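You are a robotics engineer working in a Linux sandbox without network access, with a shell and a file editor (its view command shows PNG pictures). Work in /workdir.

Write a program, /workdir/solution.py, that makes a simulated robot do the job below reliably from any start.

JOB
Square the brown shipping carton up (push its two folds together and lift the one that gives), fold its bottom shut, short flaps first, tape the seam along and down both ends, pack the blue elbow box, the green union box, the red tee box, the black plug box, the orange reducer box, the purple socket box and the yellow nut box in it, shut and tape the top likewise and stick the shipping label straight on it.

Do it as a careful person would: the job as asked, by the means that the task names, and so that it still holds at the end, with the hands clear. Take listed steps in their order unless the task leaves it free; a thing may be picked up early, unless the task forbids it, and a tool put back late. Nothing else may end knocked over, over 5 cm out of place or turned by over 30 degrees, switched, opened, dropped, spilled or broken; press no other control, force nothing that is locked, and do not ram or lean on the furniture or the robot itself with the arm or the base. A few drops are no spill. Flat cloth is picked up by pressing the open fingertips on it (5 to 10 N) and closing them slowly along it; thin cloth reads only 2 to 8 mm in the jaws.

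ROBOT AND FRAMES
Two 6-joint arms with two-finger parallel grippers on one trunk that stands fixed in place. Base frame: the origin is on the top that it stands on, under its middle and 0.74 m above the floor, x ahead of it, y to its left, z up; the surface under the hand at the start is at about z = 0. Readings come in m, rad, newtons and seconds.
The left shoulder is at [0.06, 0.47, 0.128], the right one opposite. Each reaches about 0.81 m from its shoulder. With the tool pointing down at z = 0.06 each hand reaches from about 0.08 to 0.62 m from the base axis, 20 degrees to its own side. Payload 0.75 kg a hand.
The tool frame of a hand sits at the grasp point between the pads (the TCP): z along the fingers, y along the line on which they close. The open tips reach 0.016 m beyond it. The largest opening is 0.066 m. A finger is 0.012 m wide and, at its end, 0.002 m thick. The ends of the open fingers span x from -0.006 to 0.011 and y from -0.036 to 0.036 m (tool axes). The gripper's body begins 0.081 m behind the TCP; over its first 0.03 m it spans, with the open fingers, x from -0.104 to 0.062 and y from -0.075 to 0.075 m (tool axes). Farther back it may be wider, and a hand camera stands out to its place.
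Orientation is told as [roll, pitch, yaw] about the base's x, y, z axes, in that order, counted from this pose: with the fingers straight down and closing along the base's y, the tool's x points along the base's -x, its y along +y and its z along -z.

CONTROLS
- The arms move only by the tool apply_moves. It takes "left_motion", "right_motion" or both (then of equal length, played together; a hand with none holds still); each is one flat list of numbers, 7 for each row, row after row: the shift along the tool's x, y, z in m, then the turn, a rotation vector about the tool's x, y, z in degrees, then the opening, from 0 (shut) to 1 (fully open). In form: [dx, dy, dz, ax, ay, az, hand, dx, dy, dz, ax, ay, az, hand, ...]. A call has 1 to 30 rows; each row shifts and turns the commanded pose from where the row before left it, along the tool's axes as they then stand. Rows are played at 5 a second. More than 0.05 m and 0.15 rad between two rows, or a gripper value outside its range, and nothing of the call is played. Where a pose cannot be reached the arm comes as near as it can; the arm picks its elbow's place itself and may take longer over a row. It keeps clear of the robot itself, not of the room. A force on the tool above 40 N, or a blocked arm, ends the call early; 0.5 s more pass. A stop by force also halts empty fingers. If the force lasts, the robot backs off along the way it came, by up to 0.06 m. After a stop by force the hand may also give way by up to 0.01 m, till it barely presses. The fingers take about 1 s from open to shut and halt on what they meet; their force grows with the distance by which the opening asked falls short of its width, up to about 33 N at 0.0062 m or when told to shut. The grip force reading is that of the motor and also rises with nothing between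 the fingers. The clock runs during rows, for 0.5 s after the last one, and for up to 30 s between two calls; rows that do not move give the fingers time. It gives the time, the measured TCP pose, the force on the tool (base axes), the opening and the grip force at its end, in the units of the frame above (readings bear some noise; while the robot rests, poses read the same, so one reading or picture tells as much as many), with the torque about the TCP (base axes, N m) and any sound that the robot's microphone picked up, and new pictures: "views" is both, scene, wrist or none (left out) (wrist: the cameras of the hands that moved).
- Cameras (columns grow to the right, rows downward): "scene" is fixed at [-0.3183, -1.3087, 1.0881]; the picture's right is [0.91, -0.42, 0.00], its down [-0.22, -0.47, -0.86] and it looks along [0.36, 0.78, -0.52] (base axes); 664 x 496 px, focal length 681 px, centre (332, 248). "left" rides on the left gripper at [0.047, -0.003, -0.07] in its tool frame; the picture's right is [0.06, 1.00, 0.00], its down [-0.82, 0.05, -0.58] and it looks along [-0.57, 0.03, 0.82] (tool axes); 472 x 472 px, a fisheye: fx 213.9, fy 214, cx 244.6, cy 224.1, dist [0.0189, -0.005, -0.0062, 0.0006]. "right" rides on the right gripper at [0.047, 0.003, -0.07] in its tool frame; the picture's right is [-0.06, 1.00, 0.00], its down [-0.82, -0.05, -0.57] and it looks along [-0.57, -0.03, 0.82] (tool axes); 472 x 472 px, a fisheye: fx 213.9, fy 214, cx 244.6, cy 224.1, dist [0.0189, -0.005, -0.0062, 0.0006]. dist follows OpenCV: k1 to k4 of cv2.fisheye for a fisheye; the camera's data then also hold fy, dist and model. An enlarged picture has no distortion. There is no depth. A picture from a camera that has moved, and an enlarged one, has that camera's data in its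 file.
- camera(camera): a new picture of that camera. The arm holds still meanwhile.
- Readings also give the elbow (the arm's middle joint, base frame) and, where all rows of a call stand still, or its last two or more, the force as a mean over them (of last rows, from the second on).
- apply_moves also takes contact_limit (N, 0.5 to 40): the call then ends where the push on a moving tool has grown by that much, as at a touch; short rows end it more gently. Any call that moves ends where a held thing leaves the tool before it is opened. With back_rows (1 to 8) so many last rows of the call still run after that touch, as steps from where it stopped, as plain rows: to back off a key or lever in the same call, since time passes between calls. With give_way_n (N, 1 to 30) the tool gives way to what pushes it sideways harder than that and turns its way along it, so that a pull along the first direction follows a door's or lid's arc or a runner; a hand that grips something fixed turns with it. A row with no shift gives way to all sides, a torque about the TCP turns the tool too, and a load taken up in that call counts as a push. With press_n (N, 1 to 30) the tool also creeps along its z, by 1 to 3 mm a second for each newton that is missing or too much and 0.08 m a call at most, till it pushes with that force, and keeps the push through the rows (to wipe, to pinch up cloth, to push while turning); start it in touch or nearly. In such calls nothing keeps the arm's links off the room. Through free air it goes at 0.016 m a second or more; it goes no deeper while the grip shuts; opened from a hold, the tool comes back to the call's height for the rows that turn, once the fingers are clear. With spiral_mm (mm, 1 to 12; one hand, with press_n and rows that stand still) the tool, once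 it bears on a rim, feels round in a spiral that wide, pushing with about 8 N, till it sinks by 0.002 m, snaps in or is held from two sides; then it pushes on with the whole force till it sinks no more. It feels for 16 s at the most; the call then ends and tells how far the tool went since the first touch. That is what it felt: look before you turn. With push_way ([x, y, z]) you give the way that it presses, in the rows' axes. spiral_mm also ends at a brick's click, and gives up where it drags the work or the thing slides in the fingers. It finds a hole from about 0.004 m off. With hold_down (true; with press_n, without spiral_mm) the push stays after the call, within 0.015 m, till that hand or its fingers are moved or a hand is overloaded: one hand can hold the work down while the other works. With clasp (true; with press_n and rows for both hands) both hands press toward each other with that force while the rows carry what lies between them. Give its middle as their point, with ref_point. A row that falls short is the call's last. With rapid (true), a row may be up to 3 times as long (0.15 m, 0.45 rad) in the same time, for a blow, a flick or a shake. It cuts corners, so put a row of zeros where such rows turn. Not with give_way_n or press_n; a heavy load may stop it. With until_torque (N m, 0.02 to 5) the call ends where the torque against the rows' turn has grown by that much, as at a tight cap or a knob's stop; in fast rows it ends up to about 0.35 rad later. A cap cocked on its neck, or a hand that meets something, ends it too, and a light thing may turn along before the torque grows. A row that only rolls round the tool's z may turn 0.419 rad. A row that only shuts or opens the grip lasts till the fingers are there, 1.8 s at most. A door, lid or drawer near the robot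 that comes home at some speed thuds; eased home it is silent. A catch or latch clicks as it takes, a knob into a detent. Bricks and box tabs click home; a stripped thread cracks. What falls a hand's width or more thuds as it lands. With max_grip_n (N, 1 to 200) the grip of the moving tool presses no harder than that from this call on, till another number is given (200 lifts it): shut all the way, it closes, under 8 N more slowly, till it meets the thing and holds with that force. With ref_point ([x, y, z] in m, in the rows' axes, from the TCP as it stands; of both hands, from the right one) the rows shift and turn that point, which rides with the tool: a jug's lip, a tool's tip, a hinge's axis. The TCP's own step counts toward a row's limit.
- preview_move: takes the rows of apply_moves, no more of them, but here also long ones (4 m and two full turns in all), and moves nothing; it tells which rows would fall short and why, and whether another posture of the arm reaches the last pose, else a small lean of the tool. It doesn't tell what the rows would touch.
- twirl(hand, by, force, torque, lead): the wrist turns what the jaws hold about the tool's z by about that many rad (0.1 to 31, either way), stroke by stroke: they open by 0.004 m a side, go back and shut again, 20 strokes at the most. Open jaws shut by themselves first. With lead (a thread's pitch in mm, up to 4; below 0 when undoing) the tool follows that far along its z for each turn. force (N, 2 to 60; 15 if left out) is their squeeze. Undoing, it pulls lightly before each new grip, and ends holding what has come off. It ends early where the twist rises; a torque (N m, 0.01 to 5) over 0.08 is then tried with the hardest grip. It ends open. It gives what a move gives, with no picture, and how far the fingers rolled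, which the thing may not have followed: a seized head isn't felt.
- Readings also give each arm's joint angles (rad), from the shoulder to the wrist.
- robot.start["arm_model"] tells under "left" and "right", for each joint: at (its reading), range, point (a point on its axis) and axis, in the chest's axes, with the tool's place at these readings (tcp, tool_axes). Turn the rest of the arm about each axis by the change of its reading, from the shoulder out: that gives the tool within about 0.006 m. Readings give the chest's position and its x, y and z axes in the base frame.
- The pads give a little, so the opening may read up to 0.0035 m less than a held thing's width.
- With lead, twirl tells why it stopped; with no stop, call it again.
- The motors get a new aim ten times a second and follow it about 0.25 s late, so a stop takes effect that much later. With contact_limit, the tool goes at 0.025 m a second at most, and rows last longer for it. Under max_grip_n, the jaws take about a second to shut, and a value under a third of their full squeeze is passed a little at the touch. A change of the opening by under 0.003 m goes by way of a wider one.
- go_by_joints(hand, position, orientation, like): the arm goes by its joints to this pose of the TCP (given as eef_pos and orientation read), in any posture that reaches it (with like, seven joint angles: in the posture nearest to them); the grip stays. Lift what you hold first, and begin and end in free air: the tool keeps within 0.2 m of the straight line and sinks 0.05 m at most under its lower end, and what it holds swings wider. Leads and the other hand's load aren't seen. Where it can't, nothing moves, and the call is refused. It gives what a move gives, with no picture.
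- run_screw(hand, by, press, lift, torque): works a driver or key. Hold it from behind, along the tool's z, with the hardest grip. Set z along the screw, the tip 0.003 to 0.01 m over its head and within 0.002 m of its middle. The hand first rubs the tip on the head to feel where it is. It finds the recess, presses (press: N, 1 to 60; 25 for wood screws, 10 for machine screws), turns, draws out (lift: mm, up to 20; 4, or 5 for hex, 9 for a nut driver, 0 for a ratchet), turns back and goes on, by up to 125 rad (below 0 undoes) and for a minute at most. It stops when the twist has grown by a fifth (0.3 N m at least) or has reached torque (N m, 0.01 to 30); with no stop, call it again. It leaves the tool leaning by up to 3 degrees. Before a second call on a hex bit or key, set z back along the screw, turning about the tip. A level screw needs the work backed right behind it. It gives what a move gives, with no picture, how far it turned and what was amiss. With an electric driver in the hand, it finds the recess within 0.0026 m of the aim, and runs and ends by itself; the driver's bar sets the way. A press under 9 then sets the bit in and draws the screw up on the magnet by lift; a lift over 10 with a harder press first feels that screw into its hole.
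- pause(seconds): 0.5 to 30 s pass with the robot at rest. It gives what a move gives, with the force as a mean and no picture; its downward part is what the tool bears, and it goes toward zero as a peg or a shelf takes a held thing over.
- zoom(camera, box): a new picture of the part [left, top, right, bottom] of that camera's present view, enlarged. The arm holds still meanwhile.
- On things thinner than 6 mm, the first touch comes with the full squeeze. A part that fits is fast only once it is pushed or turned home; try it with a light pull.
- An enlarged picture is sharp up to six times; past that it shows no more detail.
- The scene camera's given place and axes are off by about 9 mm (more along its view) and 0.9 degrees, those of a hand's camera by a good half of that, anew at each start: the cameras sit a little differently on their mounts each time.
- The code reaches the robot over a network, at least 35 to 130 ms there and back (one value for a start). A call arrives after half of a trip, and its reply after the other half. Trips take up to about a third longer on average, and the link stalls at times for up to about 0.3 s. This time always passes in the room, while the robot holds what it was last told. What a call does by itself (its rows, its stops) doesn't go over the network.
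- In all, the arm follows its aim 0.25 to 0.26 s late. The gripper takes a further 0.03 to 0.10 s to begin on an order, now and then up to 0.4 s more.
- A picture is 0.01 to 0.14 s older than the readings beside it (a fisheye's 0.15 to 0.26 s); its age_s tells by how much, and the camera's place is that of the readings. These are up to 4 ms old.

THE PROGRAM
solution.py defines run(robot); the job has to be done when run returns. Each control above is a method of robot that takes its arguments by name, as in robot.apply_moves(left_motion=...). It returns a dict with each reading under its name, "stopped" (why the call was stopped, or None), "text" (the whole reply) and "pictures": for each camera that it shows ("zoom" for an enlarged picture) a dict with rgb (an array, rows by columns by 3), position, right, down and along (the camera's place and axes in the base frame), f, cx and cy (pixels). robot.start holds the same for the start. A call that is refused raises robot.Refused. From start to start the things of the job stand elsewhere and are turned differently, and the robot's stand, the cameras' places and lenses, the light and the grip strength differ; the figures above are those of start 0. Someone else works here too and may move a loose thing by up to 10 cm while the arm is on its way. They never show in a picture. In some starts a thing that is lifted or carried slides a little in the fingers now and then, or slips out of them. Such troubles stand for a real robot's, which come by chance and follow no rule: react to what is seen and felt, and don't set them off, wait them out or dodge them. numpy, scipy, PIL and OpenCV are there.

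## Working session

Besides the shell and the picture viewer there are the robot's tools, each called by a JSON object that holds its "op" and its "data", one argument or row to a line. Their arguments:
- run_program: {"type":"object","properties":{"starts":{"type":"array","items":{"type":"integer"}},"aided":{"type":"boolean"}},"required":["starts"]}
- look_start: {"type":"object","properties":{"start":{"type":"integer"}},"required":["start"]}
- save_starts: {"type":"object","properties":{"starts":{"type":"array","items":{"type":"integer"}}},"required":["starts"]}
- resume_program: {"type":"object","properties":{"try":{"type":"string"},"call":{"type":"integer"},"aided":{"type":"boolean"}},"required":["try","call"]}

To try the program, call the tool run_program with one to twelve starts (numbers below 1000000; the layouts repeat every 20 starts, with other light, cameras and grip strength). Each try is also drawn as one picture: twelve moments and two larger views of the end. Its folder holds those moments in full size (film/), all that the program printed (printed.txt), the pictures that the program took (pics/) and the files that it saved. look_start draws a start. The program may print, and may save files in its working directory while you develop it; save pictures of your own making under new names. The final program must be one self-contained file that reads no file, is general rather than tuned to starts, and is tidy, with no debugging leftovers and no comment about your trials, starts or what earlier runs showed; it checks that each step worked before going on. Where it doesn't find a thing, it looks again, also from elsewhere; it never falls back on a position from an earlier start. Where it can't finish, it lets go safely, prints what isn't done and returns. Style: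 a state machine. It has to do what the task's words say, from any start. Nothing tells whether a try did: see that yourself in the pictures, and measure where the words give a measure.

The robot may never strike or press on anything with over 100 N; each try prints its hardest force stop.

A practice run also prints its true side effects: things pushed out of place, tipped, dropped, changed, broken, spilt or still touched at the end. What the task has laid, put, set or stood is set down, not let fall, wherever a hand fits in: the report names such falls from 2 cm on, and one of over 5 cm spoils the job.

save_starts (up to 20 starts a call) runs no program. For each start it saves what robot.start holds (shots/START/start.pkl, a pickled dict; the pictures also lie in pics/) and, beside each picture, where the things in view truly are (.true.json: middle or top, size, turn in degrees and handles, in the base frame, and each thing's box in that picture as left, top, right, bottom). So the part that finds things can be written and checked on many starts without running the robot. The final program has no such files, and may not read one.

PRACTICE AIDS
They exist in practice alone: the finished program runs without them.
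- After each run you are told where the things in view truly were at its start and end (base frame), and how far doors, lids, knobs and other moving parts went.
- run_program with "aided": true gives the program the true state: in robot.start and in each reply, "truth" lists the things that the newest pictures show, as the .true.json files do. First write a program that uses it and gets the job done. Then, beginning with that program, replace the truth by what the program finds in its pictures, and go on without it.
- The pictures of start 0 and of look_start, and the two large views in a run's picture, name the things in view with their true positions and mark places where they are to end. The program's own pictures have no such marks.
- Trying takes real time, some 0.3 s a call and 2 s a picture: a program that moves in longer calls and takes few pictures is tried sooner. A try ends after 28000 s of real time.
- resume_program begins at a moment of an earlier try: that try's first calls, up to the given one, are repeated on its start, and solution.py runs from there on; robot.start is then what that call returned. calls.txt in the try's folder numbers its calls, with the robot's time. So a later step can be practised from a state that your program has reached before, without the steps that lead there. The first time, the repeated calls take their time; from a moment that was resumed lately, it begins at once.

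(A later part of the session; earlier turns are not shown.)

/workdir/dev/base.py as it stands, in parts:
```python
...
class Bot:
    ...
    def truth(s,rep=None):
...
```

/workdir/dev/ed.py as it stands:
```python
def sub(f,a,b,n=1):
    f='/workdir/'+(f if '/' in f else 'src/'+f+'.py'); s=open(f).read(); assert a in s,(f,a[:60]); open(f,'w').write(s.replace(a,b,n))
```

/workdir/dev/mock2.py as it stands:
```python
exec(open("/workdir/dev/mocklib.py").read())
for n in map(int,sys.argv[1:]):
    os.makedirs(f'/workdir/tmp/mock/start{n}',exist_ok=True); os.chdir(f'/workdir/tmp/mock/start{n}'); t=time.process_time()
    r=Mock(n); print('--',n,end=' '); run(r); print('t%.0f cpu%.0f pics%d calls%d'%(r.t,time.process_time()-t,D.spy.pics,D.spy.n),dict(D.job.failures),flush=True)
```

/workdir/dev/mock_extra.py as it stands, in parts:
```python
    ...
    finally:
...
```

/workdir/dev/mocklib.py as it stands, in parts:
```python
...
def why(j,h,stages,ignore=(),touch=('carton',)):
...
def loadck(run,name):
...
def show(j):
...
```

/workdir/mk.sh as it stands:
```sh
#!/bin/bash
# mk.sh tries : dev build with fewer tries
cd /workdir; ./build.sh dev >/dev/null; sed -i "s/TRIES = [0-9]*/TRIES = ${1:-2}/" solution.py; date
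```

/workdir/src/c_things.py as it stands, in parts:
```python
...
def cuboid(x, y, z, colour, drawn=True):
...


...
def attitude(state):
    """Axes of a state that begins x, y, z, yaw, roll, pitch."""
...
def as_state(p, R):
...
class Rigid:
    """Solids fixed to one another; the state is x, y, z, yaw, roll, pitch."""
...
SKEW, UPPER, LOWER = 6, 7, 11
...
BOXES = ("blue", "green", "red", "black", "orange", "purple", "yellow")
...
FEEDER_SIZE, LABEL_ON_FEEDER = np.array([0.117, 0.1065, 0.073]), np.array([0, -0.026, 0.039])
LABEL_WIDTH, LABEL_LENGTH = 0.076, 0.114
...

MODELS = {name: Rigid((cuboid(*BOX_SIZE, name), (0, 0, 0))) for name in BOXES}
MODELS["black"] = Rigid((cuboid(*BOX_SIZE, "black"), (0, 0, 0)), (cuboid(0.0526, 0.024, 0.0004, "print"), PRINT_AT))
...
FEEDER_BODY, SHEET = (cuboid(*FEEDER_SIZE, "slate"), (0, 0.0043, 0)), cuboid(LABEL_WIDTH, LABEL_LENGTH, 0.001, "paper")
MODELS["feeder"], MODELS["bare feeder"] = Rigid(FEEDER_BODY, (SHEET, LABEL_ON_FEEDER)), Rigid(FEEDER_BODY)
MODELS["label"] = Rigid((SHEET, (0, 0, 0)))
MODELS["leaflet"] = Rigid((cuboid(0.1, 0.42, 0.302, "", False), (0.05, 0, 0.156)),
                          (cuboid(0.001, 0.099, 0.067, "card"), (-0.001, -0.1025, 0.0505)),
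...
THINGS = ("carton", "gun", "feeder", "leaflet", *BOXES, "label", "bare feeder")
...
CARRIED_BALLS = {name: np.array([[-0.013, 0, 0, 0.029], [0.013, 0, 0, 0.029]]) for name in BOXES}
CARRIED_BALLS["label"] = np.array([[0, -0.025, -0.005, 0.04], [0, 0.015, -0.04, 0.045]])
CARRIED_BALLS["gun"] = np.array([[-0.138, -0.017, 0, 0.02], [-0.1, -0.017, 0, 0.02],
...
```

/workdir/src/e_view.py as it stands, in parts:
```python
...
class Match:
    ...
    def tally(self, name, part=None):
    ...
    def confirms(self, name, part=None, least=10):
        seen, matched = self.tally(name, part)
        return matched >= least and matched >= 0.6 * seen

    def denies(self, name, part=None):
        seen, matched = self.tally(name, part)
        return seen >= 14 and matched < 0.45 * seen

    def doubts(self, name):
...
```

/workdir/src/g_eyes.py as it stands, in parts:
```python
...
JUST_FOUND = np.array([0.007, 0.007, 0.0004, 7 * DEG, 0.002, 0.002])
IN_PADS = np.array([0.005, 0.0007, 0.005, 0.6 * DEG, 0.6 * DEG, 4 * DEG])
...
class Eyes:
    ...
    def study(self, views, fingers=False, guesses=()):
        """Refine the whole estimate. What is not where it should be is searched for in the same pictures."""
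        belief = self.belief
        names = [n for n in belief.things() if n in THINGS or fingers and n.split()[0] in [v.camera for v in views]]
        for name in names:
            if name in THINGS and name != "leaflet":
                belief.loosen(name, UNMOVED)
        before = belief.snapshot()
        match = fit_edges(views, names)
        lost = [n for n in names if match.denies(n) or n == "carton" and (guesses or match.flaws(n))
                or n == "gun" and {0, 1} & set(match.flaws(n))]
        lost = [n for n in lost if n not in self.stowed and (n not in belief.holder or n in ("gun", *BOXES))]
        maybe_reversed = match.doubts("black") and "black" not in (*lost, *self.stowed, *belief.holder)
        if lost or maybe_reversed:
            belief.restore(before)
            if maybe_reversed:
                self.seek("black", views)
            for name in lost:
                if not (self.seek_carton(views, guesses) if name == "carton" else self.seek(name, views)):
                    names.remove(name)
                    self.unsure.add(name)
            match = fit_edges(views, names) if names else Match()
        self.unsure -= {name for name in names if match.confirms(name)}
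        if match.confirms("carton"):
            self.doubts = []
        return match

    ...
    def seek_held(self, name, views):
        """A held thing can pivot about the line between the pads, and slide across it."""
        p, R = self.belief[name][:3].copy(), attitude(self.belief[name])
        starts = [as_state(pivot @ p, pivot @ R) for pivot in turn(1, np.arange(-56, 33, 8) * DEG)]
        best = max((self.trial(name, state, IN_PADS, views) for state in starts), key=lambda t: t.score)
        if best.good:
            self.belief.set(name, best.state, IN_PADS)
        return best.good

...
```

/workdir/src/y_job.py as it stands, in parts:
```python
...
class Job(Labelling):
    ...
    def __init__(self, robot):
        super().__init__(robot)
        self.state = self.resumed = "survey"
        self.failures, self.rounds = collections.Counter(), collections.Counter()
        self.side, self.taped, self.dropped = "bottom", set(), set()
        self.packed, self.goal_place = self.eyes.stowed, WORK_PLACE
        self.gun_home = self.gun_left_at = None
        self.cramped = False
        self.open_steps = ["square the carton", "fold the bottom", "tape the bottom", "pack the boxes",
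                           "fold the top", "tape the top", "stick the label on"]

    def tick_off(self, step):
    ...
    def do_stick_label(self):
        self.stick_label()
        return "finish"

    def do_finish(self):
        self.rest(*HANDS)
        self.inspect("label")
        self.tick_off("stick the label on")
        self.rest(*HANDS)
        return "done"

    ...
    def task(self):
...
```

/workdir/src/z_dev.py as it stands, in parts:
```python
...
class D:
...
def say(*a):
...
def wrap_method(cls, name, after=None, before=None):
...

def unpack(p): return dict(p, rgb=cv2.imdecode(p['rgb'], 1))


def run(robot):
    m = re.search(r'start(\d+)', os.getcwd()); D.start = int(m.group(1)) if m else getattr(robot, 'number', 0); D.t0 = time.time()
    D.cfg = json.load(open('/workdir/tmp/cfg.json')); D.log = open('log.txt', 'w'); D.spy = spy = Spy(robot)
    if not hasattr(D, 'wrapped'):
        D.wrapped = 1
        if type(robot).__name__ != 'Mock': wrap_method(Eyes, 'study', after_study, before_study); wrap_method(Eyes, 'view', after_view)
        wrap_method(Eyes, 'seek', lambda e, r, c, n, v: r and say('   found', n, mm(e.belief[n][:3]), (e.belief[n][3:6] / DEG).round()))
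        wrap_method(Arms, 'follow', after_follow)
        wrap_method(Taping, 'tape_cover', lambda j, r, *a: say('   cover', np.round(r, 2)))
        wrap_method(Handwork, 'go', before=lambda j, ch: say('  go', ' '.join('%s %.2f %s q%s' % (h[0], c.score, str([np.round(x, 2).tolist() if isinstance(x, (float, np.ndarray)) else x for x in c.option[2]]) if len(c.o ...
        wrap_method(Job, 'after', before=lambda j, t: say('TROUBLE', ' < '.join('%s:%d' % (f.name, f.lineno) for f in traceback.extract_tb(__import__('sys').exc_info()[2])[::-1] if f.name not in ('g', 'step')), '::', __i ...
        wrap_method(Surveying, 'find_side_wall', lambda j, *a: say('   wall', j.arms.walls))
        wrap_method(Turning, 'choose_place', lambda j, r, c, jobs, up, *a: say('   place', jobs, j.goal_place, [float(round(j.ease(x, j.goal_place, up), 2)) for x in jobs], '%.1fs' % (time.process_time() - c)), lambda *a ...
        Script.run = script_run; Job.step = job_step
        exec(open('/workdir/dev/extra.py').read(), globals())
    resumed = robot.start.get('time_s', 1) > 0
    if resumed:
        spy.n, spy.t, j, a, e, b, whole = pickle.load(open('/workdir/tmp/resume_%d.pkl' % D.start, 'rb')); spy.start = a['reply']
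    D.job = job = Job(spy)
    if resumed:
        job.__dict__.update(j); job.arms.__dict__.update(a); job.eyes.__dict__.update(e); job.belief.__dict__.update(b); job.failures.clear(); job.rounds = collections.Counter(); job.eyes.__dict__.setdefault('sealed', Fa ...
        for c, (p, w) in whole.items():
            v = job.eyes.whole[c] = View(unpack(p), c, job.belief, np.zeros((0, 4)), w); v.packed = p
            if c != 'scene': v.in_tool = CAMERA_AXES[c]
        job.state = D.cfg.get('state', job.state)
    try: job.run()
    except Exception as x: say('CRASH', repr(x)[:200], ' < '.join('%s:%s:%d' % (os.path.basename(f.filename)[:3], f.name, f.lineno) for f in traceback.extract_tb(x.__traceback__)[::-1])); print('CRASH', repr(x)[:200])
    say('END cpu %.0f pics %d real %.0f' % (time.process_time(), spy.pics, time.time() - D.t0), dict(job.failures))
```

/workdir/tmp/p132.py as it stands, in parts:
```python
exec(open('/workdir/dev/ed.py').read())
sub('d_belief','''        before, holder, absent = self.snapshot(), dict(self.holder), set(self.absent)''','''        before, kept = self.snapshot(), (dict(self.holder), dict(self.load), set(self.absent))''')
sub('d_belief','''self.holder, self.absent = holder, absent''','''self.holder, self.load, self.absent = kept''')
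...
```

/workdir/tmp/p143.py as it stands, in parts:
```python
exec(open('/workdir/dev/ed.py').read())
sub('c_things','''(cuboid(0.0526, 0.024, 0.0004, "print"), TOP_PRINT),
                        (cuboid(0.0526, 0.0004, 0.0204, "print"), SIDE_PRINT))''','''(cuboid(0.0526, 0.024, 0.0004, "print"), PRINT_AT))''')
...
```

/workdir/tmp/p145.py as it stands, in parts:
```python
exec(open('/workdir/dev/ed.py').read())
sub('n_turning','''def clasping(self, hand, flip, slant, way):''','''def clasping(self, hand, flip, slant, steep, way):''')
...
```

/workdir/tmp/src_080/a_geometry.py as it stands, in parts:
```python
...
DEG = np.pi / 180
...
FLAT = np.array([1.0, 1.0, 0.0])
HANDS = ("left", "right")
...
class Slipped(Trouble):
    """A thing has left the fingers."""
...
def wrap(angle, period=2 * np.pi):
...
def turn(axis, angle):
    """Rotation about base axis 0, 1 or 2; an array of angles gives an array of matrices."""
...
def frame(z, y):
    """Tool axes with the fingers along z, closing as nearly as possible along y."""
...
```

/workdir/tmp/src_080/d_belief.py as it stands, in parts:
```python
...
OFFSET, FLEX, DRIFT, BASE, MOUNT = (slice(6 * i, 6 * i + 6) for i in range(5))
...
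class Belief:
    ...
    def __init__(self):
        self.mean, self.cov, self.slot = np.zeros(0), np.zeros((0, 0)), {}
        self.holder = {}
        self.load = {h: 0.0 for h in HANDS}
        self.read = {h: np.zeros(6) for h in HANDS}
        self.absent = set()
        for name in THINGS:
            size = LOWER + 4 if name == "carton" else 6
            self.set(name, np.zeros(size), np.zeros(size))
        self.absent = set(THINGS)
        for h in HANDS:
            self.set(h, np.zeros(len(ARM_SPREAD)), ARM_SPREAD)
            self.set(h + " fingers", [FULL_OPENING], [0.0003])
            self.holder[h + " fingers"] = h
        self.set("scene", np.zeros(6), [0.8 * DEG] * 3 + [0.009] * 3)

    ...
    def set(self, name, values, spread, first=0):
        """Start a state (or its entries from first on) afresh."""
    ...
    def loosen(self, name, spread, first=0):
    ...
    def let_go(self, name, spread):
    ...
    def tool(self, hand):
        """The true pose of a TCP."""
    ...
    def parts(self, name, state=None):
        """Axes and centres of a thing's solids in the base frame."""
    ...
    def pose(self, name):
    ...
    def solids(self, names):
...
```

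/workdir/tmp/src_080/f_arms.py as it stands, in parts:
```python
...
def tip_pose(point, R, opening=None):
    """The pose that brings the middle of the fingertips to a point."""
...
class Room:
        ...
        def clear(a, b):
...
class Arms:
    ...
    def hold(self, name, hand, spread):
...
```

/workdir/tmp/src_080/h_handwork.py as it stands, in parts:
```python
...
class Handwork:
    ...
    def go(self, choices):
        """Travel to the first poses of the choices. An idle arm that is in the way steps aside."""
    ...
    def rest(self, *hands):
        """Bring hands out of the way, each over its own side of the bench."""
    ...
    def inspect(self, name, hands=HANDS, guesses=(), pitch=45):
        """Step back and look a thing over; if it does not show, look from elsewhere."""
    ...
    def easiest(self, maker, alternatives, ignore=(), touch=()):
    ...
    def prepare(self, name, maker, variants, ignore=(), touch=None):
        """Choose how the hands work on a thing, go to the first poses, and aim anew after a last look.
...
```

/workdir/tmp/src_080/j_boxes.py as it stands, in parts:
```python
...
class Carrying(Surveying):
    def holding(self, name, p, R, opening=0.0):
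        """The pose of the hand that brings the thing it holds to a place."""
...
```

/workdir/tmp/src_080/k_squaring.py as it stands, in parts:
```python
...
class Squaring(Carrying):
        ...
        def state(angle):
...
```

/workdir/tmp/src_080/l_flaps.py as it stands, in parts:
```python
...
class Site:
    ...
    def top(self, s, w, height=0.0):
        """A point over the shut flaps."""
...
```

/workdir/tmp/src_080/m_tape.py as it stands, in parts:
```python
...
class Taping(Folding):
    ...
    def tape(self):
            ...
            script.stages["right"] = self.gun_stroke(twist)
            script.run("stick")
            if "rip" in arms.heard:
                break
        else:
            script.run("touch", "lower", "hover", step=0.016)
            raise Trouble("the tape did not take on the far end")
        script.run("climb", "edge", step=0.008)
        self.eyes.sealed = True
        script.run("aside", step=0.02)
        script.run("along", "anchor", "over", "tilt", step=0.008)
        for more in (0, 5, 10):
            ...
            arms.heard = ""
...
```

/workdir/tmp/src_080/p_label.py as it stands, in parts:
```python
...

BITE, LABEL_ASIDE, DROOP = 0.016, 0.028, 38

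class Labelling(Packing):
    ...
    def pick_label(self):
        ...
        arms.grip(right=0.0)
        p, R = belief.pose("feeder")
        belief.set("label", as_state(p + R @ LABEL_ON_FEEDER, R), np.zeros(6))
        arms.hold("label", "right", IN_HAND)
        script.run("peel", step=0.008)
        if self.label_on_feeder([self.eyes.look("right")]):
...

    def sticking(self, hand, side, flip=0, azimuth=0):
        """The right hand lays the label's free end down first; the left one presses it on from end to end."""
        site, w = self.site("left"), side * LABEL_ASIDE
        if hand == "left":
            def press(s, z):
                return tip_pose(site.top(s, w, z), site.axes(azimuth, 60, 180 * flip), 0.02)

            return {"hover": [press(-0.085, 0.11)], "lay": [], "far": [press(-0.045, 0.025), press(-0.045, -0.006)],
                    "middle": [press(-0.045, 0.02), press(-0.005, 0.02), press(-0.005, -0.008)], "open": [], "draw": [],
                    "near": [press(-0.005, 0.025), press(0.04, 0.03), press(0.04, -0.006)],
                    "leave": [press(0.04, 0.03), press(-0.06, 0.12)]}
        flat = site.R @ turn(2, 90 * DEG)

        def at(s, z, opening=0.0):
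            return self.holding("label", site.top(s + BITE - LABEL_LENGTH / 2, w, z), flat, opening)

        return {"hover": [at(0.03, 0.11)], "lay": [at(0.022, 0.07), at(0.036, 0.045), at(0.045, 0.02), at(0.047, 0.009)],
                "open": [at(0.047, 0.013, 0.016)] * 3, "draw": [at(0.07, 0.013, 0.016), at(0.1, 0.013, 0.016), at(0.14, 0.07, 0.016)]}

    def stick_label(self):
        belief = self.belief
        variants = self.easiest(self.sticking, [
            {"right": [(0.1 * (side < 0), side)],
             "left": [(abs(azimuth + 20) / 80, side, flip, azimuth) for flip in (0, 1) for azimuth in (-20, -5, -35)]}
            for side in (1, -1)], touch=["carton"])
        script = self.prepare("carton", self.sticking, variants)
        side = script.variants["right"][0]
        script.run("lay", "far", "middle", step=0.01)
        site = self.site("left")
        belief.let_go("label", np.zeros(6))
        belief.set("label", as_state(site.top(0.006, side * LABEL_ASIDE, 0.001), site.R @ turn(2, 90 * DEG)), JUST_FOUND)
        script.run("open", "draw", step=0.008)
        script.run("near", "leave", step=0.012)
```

View /workdir/tmp/m1.png

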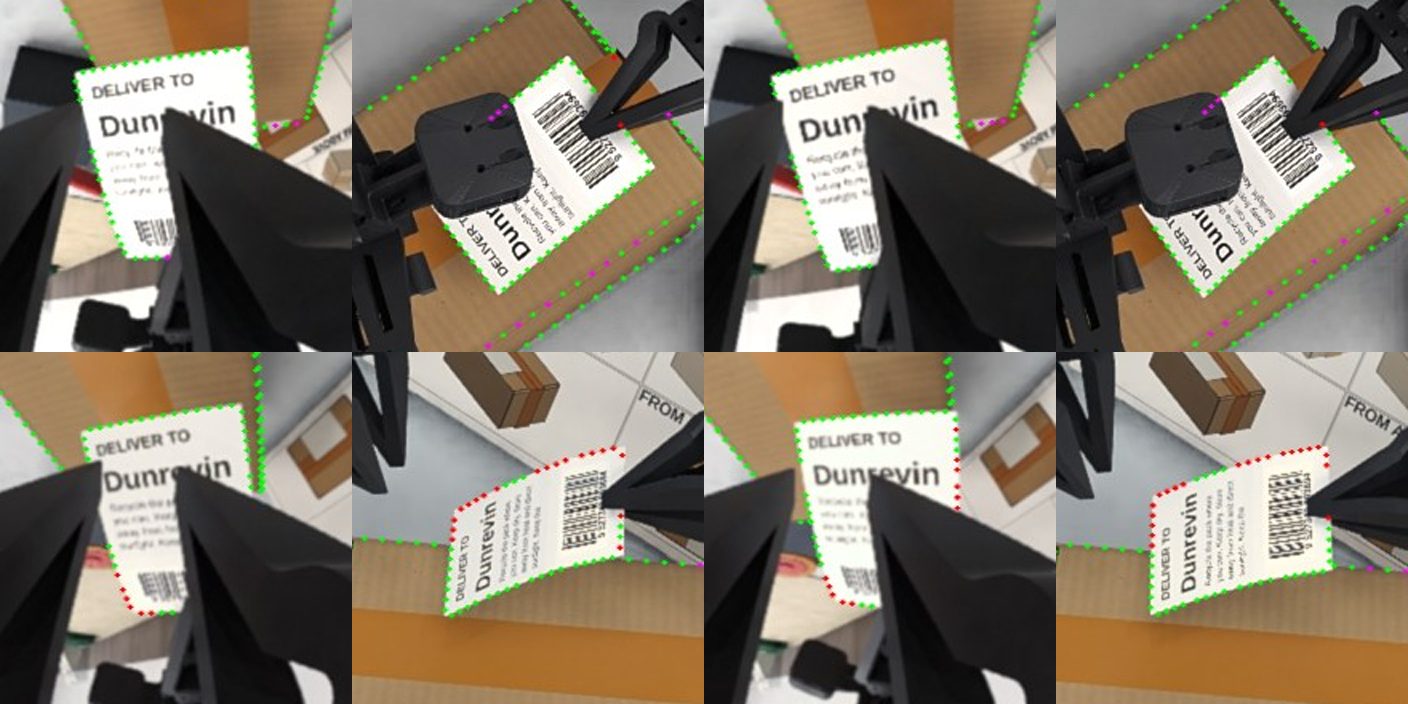

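```bash
cd /workdir && cat > tmp/p146.py <<'E'
exec(open('/workdir/dev/ed.py').read())
sub('c_things','''MODELS = {name: Rigid(''','''
class Label:
    """A chain of strips along its y, from the middle of the end that is gripped; the state goes on with the bends."""

    STRIPS = 4

    def __init__(self):
        self.solids = [cuboid(LABEL_WIDTH, LABEL_LENGTH / self.STRIPS, 0.001, "paper")] * self.STRIPS

    def place(self, state):
        axes = attitude(state) @ turn(0, -np.r_[0, np.cumsum(state[6:])])
        along = axes[:, :, 1] * LABEL_LENGTH / self.STRIPS
        return axes, state[:3] + np.cumsum(along, axis=0) - along / 2


MODELS = {name: Rigid(''')
sub('c_things','''MODELS["label"] = Rigid((SHEET, (0, 0, 0)))
''','''MODELS["label"] = Label()
''')
sub('c_things','''np.array([[0, -0.025, -0.005, 0.04], [0, 0.015, -0.04, 0.045]])''','''np.array([[0, 0.03, 0.008, 0.04], [0, 0.08, -0.006, 0.045]])''')
sub('d_belief','''size = LOWER + 4 if name == "carton" else 6''','''size = {"carton": LOWER + 4, "label": 5 + Label.STRIPS}.get(name, 6)''')
sub('m_tape','''        self.eyes.sealed = True
''','''        self.eyes.sealed, self.eyes.doubts = True, []
''')
s=open('/workdir/src/p_label.py').read()
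a=s.index('        p, R = belief.pose("feeder")\n        belief.set("label"'); b=s.index('        script.run("peel"')
s=s[:a]+'''        (p, R), pads = belief.pose("feeder"), belief.tool("right")[1][:, 1]
        pinched = frame(pads * np.sign(pads[2]), R[:, 1])
        end = p + R @ (LABEL_ON_FEEDER + (BITE - LABEL_LENGTH / 2) * Y) - BITE * pinched[:, 1]
        belief.set("label", np.r_[as_state(end, pinched), DROOP], np.r_[np.zeros(6), np.full(3, 5 * DEG)])
        arms.hold("label", "right", IN_PADS)
        belief["label"][1] = 0
'''+s[b:]
s=s.replace('BITE, LABEL_ASIDE, DROOP = 0.016, 0.028, 38','BITE, LABEL_ASIDE, DROOP = 0.016, 0.028, np.array([10, 5, 4]) * DEG')
a=s.index('    def sticking(')
s=s[:a]+'''    def sticking(self, hand, side, flip=0, azimuth=0):
        """The right hand lays the label's free end down first; the left one presses it on while the right one lets go."""
        site, w = self.site("left"), side * LABEL_ASIDE
        if hand == "left":
            def press(s, z):
                return tip_pose(site.top(s, w, z), site.axes(azimuth, 60, 180 * flip), 0.02)

            return {"hover": [press(-0.085, 0.11)], "lay": [], "far": [press(-0.04, 0.025), press(-0.04, -0.006)],
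                    "middle": [press(-0.04, 0.02), press(-0.005, 0.02), press(-0.005, -0.008)], "open": [], "draw": [],
                    "leave": [press(-0.005, 0.03), press(-0.06, 0.1)]}
        R = site.R @ turn(2, 90 * DEG) @ turn(0, -25 * DEG)

        def at(s, z, opening=0.0):
            return self.holding("label", site.top(s, w, z) - BITE * R[:, 1], R, opening)

        return {"hover": [at(0.03, 0.11)], "lay": [at(0.022, 0.07), at(0.036, 0.045), at(0.045, 0.02), at(0.047, 0.009)],
                "open": [at(0.047, 0.013, 0.016)] * 3,
                "draw": [at(0.07, 0.013, 0.016), at(0.1, 0.013, 0.016), at(0.14, 0.07, 0.016)]}

    def stick_label(self):
        belief = self.belief
        variants = self.easiest(self.sticking, [
            {"right": [(0.1 * (side < 0), side)],
             "left": [(abs(azimuth + 20) / 80, side, flip, azimuth) for flip in (0, 1) for azimuth in (-20, -5, -35)]}
            for side in (1, -1)], touch=["carton"])
        script = self.prepare("carton", self.sticking, variants)
        if "label" in self.eyes.unsure:
            raise Slipped("label")
        script.run("lay", "far", "middle", step=0.01)
        site = self.site("left")
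        belief.let_go("label", np.zeros(6))
        end = site.top(0.047 + BITE, script.variants["right"][0] * LABEL_ASIDE, 0.0005)
        belief.set("label", np.r_[as_state(end, site.R @ turn(2, 90 * DEG)), np.zeros(3)], np.r_[JUST_FOUND, np.zeros(3)])
        script.run("open", "draw", step=0.008)
        script.run("leave", step=0.016)

    def smoothing(self, hand, flip, azimuth, pitch):
        """The open fingertips press each strip of the label down on both sides, from the end that is stuck on."""
        site = self.site(hand)
        R, height = site.axes(azimuth, pitch, 180 * flip), site.top(0, 0)[2]
        spots = self.belief.parts("label")[1][::-1] * FLAT + height * Z
        return {"hover": [tip_pose(spots[0] + 0.08 * Z, R, 0.046)],
                "press": [tip_pose(spot + z * Z, R, 0.046) for spot in spots for z in (0.016, -0.007, 0.016)],
                "leave": [tip_pose(spots[-1] + 0.07 * Z, R, 0.046)]}

    def smooth_label(self):
        variants = [(abs(azimuth) / 60 + abs(pitch - 68) / 60, flip, azimuth, pitch)
                    for flip in (0, 1) for azimuth in (0, -15, 15) for pitch in (55, 68, 80)]
        script = self.prepare("carton", self.smoothing, {"left": variants}, touch=["carton", "label"])
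        script.run("press", step=0.012)
        script.run("leave", step=0.02)

    def label_faults(self):
        """By how many degrees the label lies askew, and how far its highest corner stands off the carton."""
        self.belief.loosen("label", np.r_[0.002, 0.002, 0.002, np.full(6, 3 * DEG)])
        self.inspect("label")
        corners = np.vstack([p + solid.corners @ R.T for solid, R, p in self.belief.solids(["label"])])
        askew = wrap(self.belief["label"][3] - self.belief["carton"][3], np.pi / 2) / DEG
        return abs(askew), corners[:, 2].max() - self.site("left").top(0, 0)[2]

'''
open('/workdir/src/p_label.py','w').write(s)
sub('y_job','''        self.stick_label()
        return "finish"

    def do_finish(self):
        self.rest(*HANDS)
        self.inspect("label")
        self.tick_off("stick the label on")
        self.rest(*HANDS)
''','''        if "label" in self.belief.holder:
            self.stick_label()
        return "smooth_label"

    def do_smooth_label(self):
        if "label" in self.eyes.unsure:
            self.inspect("label")
        self.smooth_label()
        askew, lifted = self.label_faults()
        if lifted > 0.005 and self.rounds[self.task()] < 3:
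            return "smooth_label"
        if askew < 8 and lifted < 0.008:
            self.tick_off("stick the label on straight and flat")
        return "finish"

    def do_finish(self):
        self.rest(*HANDS)
''')
sub('y_job','''"stick the label on"]''','''"stick the label on straight and flat"]''')
sub('g_eyes','''        lost = [n for n in lost if n not in self.stowed and (n not in belief.holder or n in ("gun", *BOXES))]
''','''        lost = [n for n in lost if n in THINGS and n not in self.stowed]
''')
sub('g_eyes','''        starts = [as_state(pivot @ p, pivot @ R) for pivot in turn(1, np.arange(-56, 33, 8) * DEG)]
''','''        starts = [as_state(pivot @ p, pivot @ R) for pivot in turn(1, np.arange(-56, 41, 8) * DEG)]
''')
sub('e_view','''        return matched >= least and matched >= 0.6 * seen

    def denies(self, name, part=None):
        seen, matched = self.tally(name, part)
        return seen >= 14 and matched < 0.45 * seen
''','''        return matched >= least and matched >= (0.4 if name == "label" else 0.6) * seen

    def denies(self, name, part=None):
        seen, matched = self.tally(name, part)
        return seen >= 14 and matched < (0.3 if name == "label" else 0.45) * seen
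''')
sub('z_dev','''job.belief.__dict__.update(b); job.failures.clear();''','''job.belief.__dict__.update(b); migrate(job); job.failures.clear();''')
sub('z_dev','''def unpack(p):''','''def migrate(job):
    b = job.belief
    if len(b['label']) == 6: del b.slot['label']; b.set('label', np.zeros(9), np.zeros(9)); b.absent.add('label')
    job.open_steps = [s + ' straight and flat' * (s == 'stick the label on') for s in job.open_steps]
    if job.eyes.sealed: b['carton'][7:11] = 89.5 * DEG; job.eyes.doubts = []


def unpack(p):''')
sub('z_dev',"""        wrap_method(Taping, 'tape_cover',""","""        wrap_method(Labelling, 'label_faults', lambda j, r, *a: say('   label', np.round(r, 4), j.belief['label'], D.spy.truth.get('shipping label')))
        wrap_method(Taping, 'tape_cover',""")
E
python3 tmp/p146.py; ./mk.sh 3; python3 dev/mock2.py 5 8; ls runs/080_start8/ck* | tail -5;  ls runs/080_start5/ck* | tail -5
```

```text
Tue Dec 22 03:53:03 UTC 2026
-- 5 The carton is packed, sealed and labelled.
t871 cpu35 pics180 calls335 {}
-- 8 The carton is packed, sealed and labelled.
t850 cpu42 pics175 calls322 {}
runs/080_start8/ck_657_check_tape.pkl
runs/080_start8/ck_662_take_label.pkl
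runs/080_start8/ck_674_stick_label.pkl
runs/080_start8/ck_699_finish.pkl
runs/080_start8/ck_709_done.pkl
runs/080_start5/ck_504_check_tape.pkl
runs/080_start5/ck_510_take_label.pkl
runs/080_start5/ck_522_stick_label.pkl
runs/080_start5/ck_544_finish.pkl
runs/080_start5/ck_553_done.pkl
```

```bash
cd /workdir && (timeout 570 python3 dev/mock2.py 0 1 2 3 4 6 7 9 10 > tmp/o1.txt 2>&1 &) ; timeout 570 python3 dev/mock2.py 11 12 13 14 15 16 17 18 19; sleep 5; cat tmp/o1.txt
```

```text
-- 11 The carton is packed, sealed and labelled.
t845 cpu31 pics165 calls306 {}
-- 12 The carton is packed, sealed and labelled.
t843 cpu35 pics169 calls310 {}
-- 13 The carton is packed, sealed and labelled.
t817 cpu35 pics165 calls303 {}
-- 14 The carton is packed, sealed and labelled.
t867 cpu36 pics175 calls324 {}
-- 15 The carton is packed, sealed and labelled.
t868 cpu153 pics174 calls323 {}
-- 16 stand_up: the left arm cannot follow the path
stick_label: the right arm has no way to do this
stick_label: the right arm has no way to do this
stick_label: the right arm has no way to do this
stick_label: the right arm has no way to do this
stick_label: the right arm has no way to do this
Not done: stick the label on straight and flat
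t836 cpu245 pics186 calls325 {('stand_up', 'bottom', 0): 1, ('stick_label', 'top', 7): 5}
-- 0 The carton is packed, sealed and labelled.
t865 cpu42 pics185 calls335 {}
-- 1 The carton is packed, sealed and labelled.
t863 cpu147 pics185 calls338 {}
-- 2 The carton is packed, sealed and labelled.
t862 cpu47 pics179 calls327 {}
-- 3 The carton is packed, sealed and labelled.
t877 cpu88 pics174 calls325 {}
-- 4 The carton is packed, sealed and labelled.
t797 cpu59 pics163 calls303 {}
-- 6 The carton is packed, sealed and labelled.
t861 cpu30 pics175 calls323 {}
-- 7 The carton is packed, sealed and labelled.
t848 cpu33 pics175 calls322 {}
-- 9 The carton is packed, sealed and labelled.
t843 cpu37 pics175 calls323 {}
-- 10 The carton is packed, sealed and labelled.
t850 cpu41 pics170 calls316 {}
```

```bash
cd /workdir && sleep 45; tail -8 tmp/mock/start17/log.txt | cut -c1-150; grep "place\|TROUBLE" tmp/mock/start{16,15,1,3}/log.txt | cut -c1-200; cat > tmp/t16.py <<'E'
exec(open('/workdir/dev/mocklib.py').read())
os.makedirs('/workdir/runs/mock_start16',exist_ok=True); os.system('cp /workdir/tmp/mock/start16/ck_*stick_label.pkl /workdir/runs/mock_start16/')
j=loadck('mock_start16','stick_label'); show(j); print(j.belief['label'],j.belief['right'][OFFSET])
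for side in (1,-1): print(why(j,'right',j.sticking('right',side)))
E
python3 tmp/t16.py; sed -n 60,240p src/k_squaring.py
```

```text
#119 t324   go r 0.10 [18, 0, -90] q[-0.3  0.5  1.7  0.5  2.   2.2]
#123 t345    down  r[0 0 0] w22 TRUE None yawNone tiltNone aNone 
#124 t346    open  r[0 0 0] w46 TRUE None yawNone tiltNone aNone 
#125 t348    leave  r[0 0 0] w46 TRUE None yawNone tiltNone aNone 
#125 t348 ===== check_tape cpu 551 pics 58 real 17
#125 t348   go l 0.95  q[-1.4 -0.3  1.8  0.3  1.3 -0.6] r 0.77  q[ 0.5  0.4  0.9  0.5  1.8 -1.3]
#128 t358    cover [1 1 1]
#128 t358 ===== turn_over cpu 551 pics 61 real 17
tmp/mock/start16/log.txt:#4 t3    place ('fold', 'tape') [  0.31   0.04 -46.  ] [0.77, 0.23] 100.7s
tmp/mock/start16/log.txt:#79 t174 TROUBLE follow:323 < run:27 < script_run:136 < stand_up:234 < do_stand_up:40 :: the left arm cannot follow the path
tmp/mock/start16/log.txt:#106 t262    place ('tape',) [  0.35   0.04 -38.  ] [0.96] 2.0s
tmp/mock/start16/log.txt:#148 t386    place ('fold', 'tape') [  0.33   0.04 -42.  ] [0.81, 0.9] 116.0s
tmp/mock/start16/log.txt:#316 t820 TROUBLE choose:250 < prepare:154 < stick_label:71 < do_stick_label:114 :: the right arm has no way to do this
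tmp/mock/start16/log.txt:#317 t822 TROUBLE choose:250 < prepare:154 < stick_label:71 < do_stick_label:114 :: the right arm has no way to do this
tmp/mock/start16/log.txt:#318 t824 TROUBLE choose:250 < prepare:154 < stick_label:71 < do_stick_label:114 :: the right arm has no way to do this
tmp/mock/start16/log.txt:#319 t824 TROUBLE choose:250 < prepare:154 < stick_label:71 < do_stick_label:114 :: the right arm has no way to do this
tmp/mock/start16/log.txt:#320 t826 TROUBLE choose:250 < prepare:154 < stick_label:71 < do_stick_label:114 :: the right arm has no way to do this
tmp/mock/start15/log.txt:#4 t5    place ('fold', 'tape') [  0.31  -0.04 -54.  ] [0.81, 0.97] 3.7s
tmp/mock/start15/log.txt:#120 t345    place ('fold', 'tape') [  0.31  -0.04 -62.  ] [0.64, 0.73] 127.6s
tmp/mock/start1/log.txt:#4 t5    place ('fold', 'tape') [  0.31  -0.04 -54.  ] [0.81, 0.97] 3.8s
tmp/mock/start1/log.txt:#155 t395    place ('fold', 'tape') [  0.31  -0.04 -62.  ] [0.64, 0.87] 114.8s
tmp/mock/start3/log.txt:#4 t5    place ('fold', 'tape') [  0.31  -0.04 -54.  ] [0.79, 0.97] 4.3s
tmp/mock/start3/log.txt:#141 t391    place ('fold', 'tape') [  0.33  -0.06 -66.  ] [0.81, 0.85] 58.6s
carton [350  60  53] [-56.   0.   0.]; gun [ 327 -381   29] [28.  0. -0.]; leaflet [539  30   0] [ 0.  0. 30.]; label [ 285 -166  226] [  0. 115.  -0.]; bare feeder [ 311 -169   36] [-96.   0.   0.]; walls [0.665 0.683]
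[ 0.003 -0.017  0.053  0.     2.007 -0.   ] [ 0.017 -0.007  0.005  0.053 -0.06  -0.009]
out of reach
lost@lay3 | m0.15 j4@draw2 g34@draw2
            opened = lying_carton(placed(-WIDTH / 2 * X, place), place[2] * DEG, 85 * DEG)
            score = self.score(lambda h, *v: self.squaring(h, *v, flat), self.FLIPS, ("carton", *BOXES))
            if score > 0:
                score = min(score, self.score(lambda h, *v: self.standing_up(h, *v, opened), self.PINCHES, ("carton", *BOXES)))
            if score < 0:
                continue
            cost += 2.5 * max(0, 0.75 - score)
            if best is None or cost < best[0]:
                best = cost, place
        if best is None:
            raise Trouble("there is no room to open the carton")
        return best[1]

    def sliding(self, hand, lean, roll, goal):
        start = place_of(self.belief["carton"])

        def at(t, z):
            place = start + t * (goal - start)
            R = turn(2, place[2] * DEG) @ turn(1, -lean * SIDE[hand] * DEG) @ turn(2, roll * DEG) @ FINGERS_DOWN
            return tip_pose(placed(np.array([-0.105 * SIDE[hand], 0, z]), place), R, 0.03)

        top = 2 * CARD + 0.001
        return {"hover": [at(0, 0.08)], "down": [at(0, 0.03), at(0, top)],
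                "slide": [at(t, top) for t in (0.5, 1)], "leave": [at(1, 0.08)]}

    def slide_flat(self, goal):
        """Drag the flat carton with both hands' fingertips pressed on it."""
        arms = self.arms
        variants = [(abs(lean - 15) / 100, lean, roll, goal) for lean in (15, 0, 25) for roll in (0, 180, 90, -90)]
        script = self.prepare("carton", self.sliding, dict.fromkeys(HANDS, variants))
        script.run("down")
        self.bear_down(HANDS, 0.0035)
        sunk = {h: arms.pose(h).p[2] - script.stages[h]["down"][-1].p[2] for h in HANDS}
        state = self.belief["carton"]
        way = norm(goal[:2] - state[:2])
        self.belief.loosen("carton", carton_noise(0.005 + 0.1 * way, 3))
        state[[0, 1, 3]] = goal * [1, 1, DEG]
        arms.follow(step=0.01, **{h: [pose._replace(p=pose.p + sunk[h] * Z) for pose in script.stages[h]["slide"]] for h in HANDS})
        script.run("leave", step=0.025)
        self.inspect("carton")

    def make_room(self):
        """Carry boxes aside and slide the flat carton to where both of its folds can be reached."""
        goal = self.flat_place()
        for _ in range(3):
            self.clear_boxes(self.flat_plots(goal) + self.work_plots())
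            if norm((place_of(self.belief["carton"]) - goal) / [0.015, 0.012, 5]) < 1:
                return
            self.slide_flat(goal)
        raise Trouble("the flat carton does not slide to its place")

    FLIPS = dict.fromkeys(HANDS, [(0, False), (0, True)])

    def squaring(self, hand, flip, state=None, height=0.008, push=0.012, bench=0.0):
        """The left fingertips stand as a stop at one fold; the right ones push the other fold and lift it."""
        state = self.belief["carton"] if state is None else state
        u = heading(state[3] / DEG)
        left_fold = state[:3] * FLAT - (LENGTH + WIDTH * np.cos(state[SKEW])) / 2 * u + bench * Z
        pivot = left_fold + (LENGTH - 0.007) * u
        R = rolled(frame(heading(state[3] / DEG + 90 - 90 * SIDE[hand], 55), -u), flip)

        def at(origin, along, z):
            return tip_pose(origin + along * u + z * Z, R, 0.0)

        def arc(radius, angles):
            return [at(pivot, radius * np.cos(a * DEG), radius * np.sin(a * DEG)) for a in angles]

        if hand == "left":
            over = arc(LENGTH + 0.001, 180 - np.linspace(0, OVERFOLD, 9))
            return {"hover": [at(left_fold, -0.012, 0.07)], "down": [at(left_fold, -0.008, 0.02), at(left_fold, -0.008, 0.0)],
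                    "over": over[1:-1], "farther": over[-1:], "back": over[-2::-1], "leave": [at(left_fold, -0.035, 0.07), at(left_fold, -0.03, 0.15)]}
        fold = pivot + WIDTH * np.cos(state[SKEW]) * u
        upright = arc(0.143, [RAISED])[0]
        pressed = height + WRIST_YIELD * push
        return {"hover": [at(fold, 0.025, 0.07)], "down": [at(fold, 0.025, 0.02), at(fold, 0.025, 0.0)],
                "meet": [at(fold, 0.025, height + 0.003), at(fold, 0.025, height), at(fold, 0.001, height)],
                "push": [at(fold, -push, pressed)],
                "lift": [at(fold, -push - d, pressed + z) for d, z in ((0.001, 0.012), (0.003, 0.028), (0.006, 0.04))],
                "undo": [at(fold, -0.002, height + 0.01), at(fold, 0.007, height + 0.002), at(fold, 0.025, height + 0.002)],
                "raise": arc(0.143, (30, 45, 60, 70)), "brace": [upright], "over": [], "farther": [], "back": [],
                "away": [upright._replace(p=upright.p + 0.05 * u)],
                "leave": [upright._replace(p=upright.p + 0.06 * u + 0.04 * Z)]}

    def expect_lying(self, left_fold, skew, doubt):
        """The carton lies on its front wall, opened to about this angle."""
        belief = self.belief
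        yaw = belief["carton"][3]

        def state(angle):
            return lying_carton(left_fold + (LENGTH + WIDTH * np.cos(angle * DEG)) / 2 * heading(yaw / DEG), yaw, angle * DEG)

        belief.set("carton", state(skew), np.r_[carton_noise(0.004, 2, 0.5, [0.5] * 4, 0.3, 0.001), np.full(4, 0.01)])
        belief.stretch("carton", (state(skew + doubt) - state(skew - doubt)) / 2)
        return state

    def pop(self, variants, bench, left_fold):
        """Push the folds together and lift the right one, with the fingertips at one height after another."""
        flat = self.belief["carton"].copy()
        for height in (0.008, 0.0062, 0.0097, 0.0045):
            push = 0.012
            for stages in (("meet", "push"), ("push",), ("push",)):
                script = self.script(lambda h, flip: self.squaring(h, flip, flat, height, push, bench[h]), variants)
                script.run(*stages, step=0.005)
                lacking = POP_FORCE - self.arms.reply["right_contact_force"] @ heading(flat[3] / DEG)
                if lacking < 2 or push >= 0.028:
                    break
                push = min(0.028, push + lacking / 1000)
            script.run("lift", step=0.005)
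            lying = self.expect_lying(left_fold, 18, 5)
            self.glance("carton", ["right"], guesses=[lying(2), lying(9), lying(28)])
            if self.belief["carton"][SKEW] > 7 * DEG:
                return script
            script.run("undo", step=0.008)
            self.expect_lying(left_fold, 2, 1)
        raise Trouble("the fold did not give")

    def square(self):
        """Push the folds together, lift the one that gives, and bend the walls past square so that they stay."""
        arms, belief = self.arms, self.belief
        script = self.prepare("carton", self.squaring, self.FLIPS)
        script.run("down")
        self.bear_down(HANDS, 0.002)
        bench = {h: (arms.pose(h).p + arms.pose(h).R @ TIP_AT + arms.held_back(h))[2] for h in HANDS}
        left_fold = (arms.pose("left").p + arms.pose("left").R @ TIP_AT) * FLAT
        if belief["carton"][SKEW] < 7 * DEG:
            script = self.pop(script.variants, bench, left_fold)
        self.expect_lying(left_fold, RAISED, 10)
        script.run("raise", step=0.01)
        for hold in (0.5, 30, 0.5):
            script.run("brace", "over")
            script.run("farther", step=0.005, must=False)
            arms.pause(hold)
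            script.run("back", "away")
        script.run("leave", step=0.025)
        lying = self.expect_lying(left_fold, RAISED, 6)
        self.inspect("carton", guesses=[lying(angle) for angle in (2, 30, 50, 65)])
        if belief["carton"][SKEW] < SQUARE_ENOUGH * DEG:
            raise Trouble("the carton did not stay square")

    PINCHES = {"left": [(abs(slant - 45) / 60, flip, slant) for flip in (False, True) for slant in (45, 55, 35, 65, 72)]}

    def standing_up(self, hand, flip, slant, state=None):
        """Pinch the uppermost of the near flaps and swing the carton up onto its far flaps."""
        state = self.belief["carton"] if state is None else state
        goal, skew = self.goal_place, state[SKEW]
        grip = np.array([WIDTH / 2 * np.cos(skew) - 0.025, WIDTH / 2 * np.sin(skew) + CARD / 2, LONG_HINGE + 0.044])
        foot = np.array([0, -state[2], -ON_FLAPS])
        first = state[:3] + attitude(state) @ foot
        last = placed(foot * FLAT, goal)

        def at(t, lift, opening, back=0.0):
            R = turn(2, state[3] + t * wrap(goal[2] * DEG - state[3])) @ turn(0, (1 - t) * np.pi / 2)
            dip = 8 * DEG * max(0, 1 - 3 * t)
            fingers = np.array([np.cos(slant * DEG), -np.sin(dip), -np.sin(slant * DEG)])
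            tool_R = R @ rolled(frame(fingers, Y), flip)
            return Pose(first + t * (last - first) + lift * Z + R @ (grip - foot) - back * tool_R[:, 2], tool_R, opening)

        return {"hover": [at(0, 0, 0.05, 0.085)], "in": [at(0, 0, 0.05)],
                "swing": [at(t, 0.02, 0.0) for t in np.arange(1, 10) / 9], "down": [at(1, -0.001, 0.0)],
                "open": [at(1, 0, 0.045)] * 2, "leave": [at(1, 0.03, 0.045, 0.07)]}

    def stand_up(self):
        arms, belief = self.arms, self.belief
        self.rest("right")
        script = self.prepare("carton", self.standing_up, self.PINCHES, ignore=[("carton", i) for i in range(12)])
        script.run("in", step=0.02, slack=0.008)
        arms.grip(left=0.0)
        if not 0.001 < arms.width("left") < 0.007:
            arms.grip(left=0.05)
            raise Trouble("the flap was missed")
        lying = belief["carton"].copy()
        standing = standing_carton(self.goal_place, False, skew=lying[SKEW])
        belief.set("carton", standing, np.r_[carton_noise(0.008, 5, 4, [2] * 4, 0.3, 0.001), np.full(4, 0.02)])
        self.eyes.doubts = [lying]
        script.run("swing", step=0.02)
        script.run("down", "open", "leave", step=0.015)
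        self.inspect("carton")
        if abs(belief["carton"][4]) > 10 * DEG:
            raise Trouble("the carton does not stand")
```

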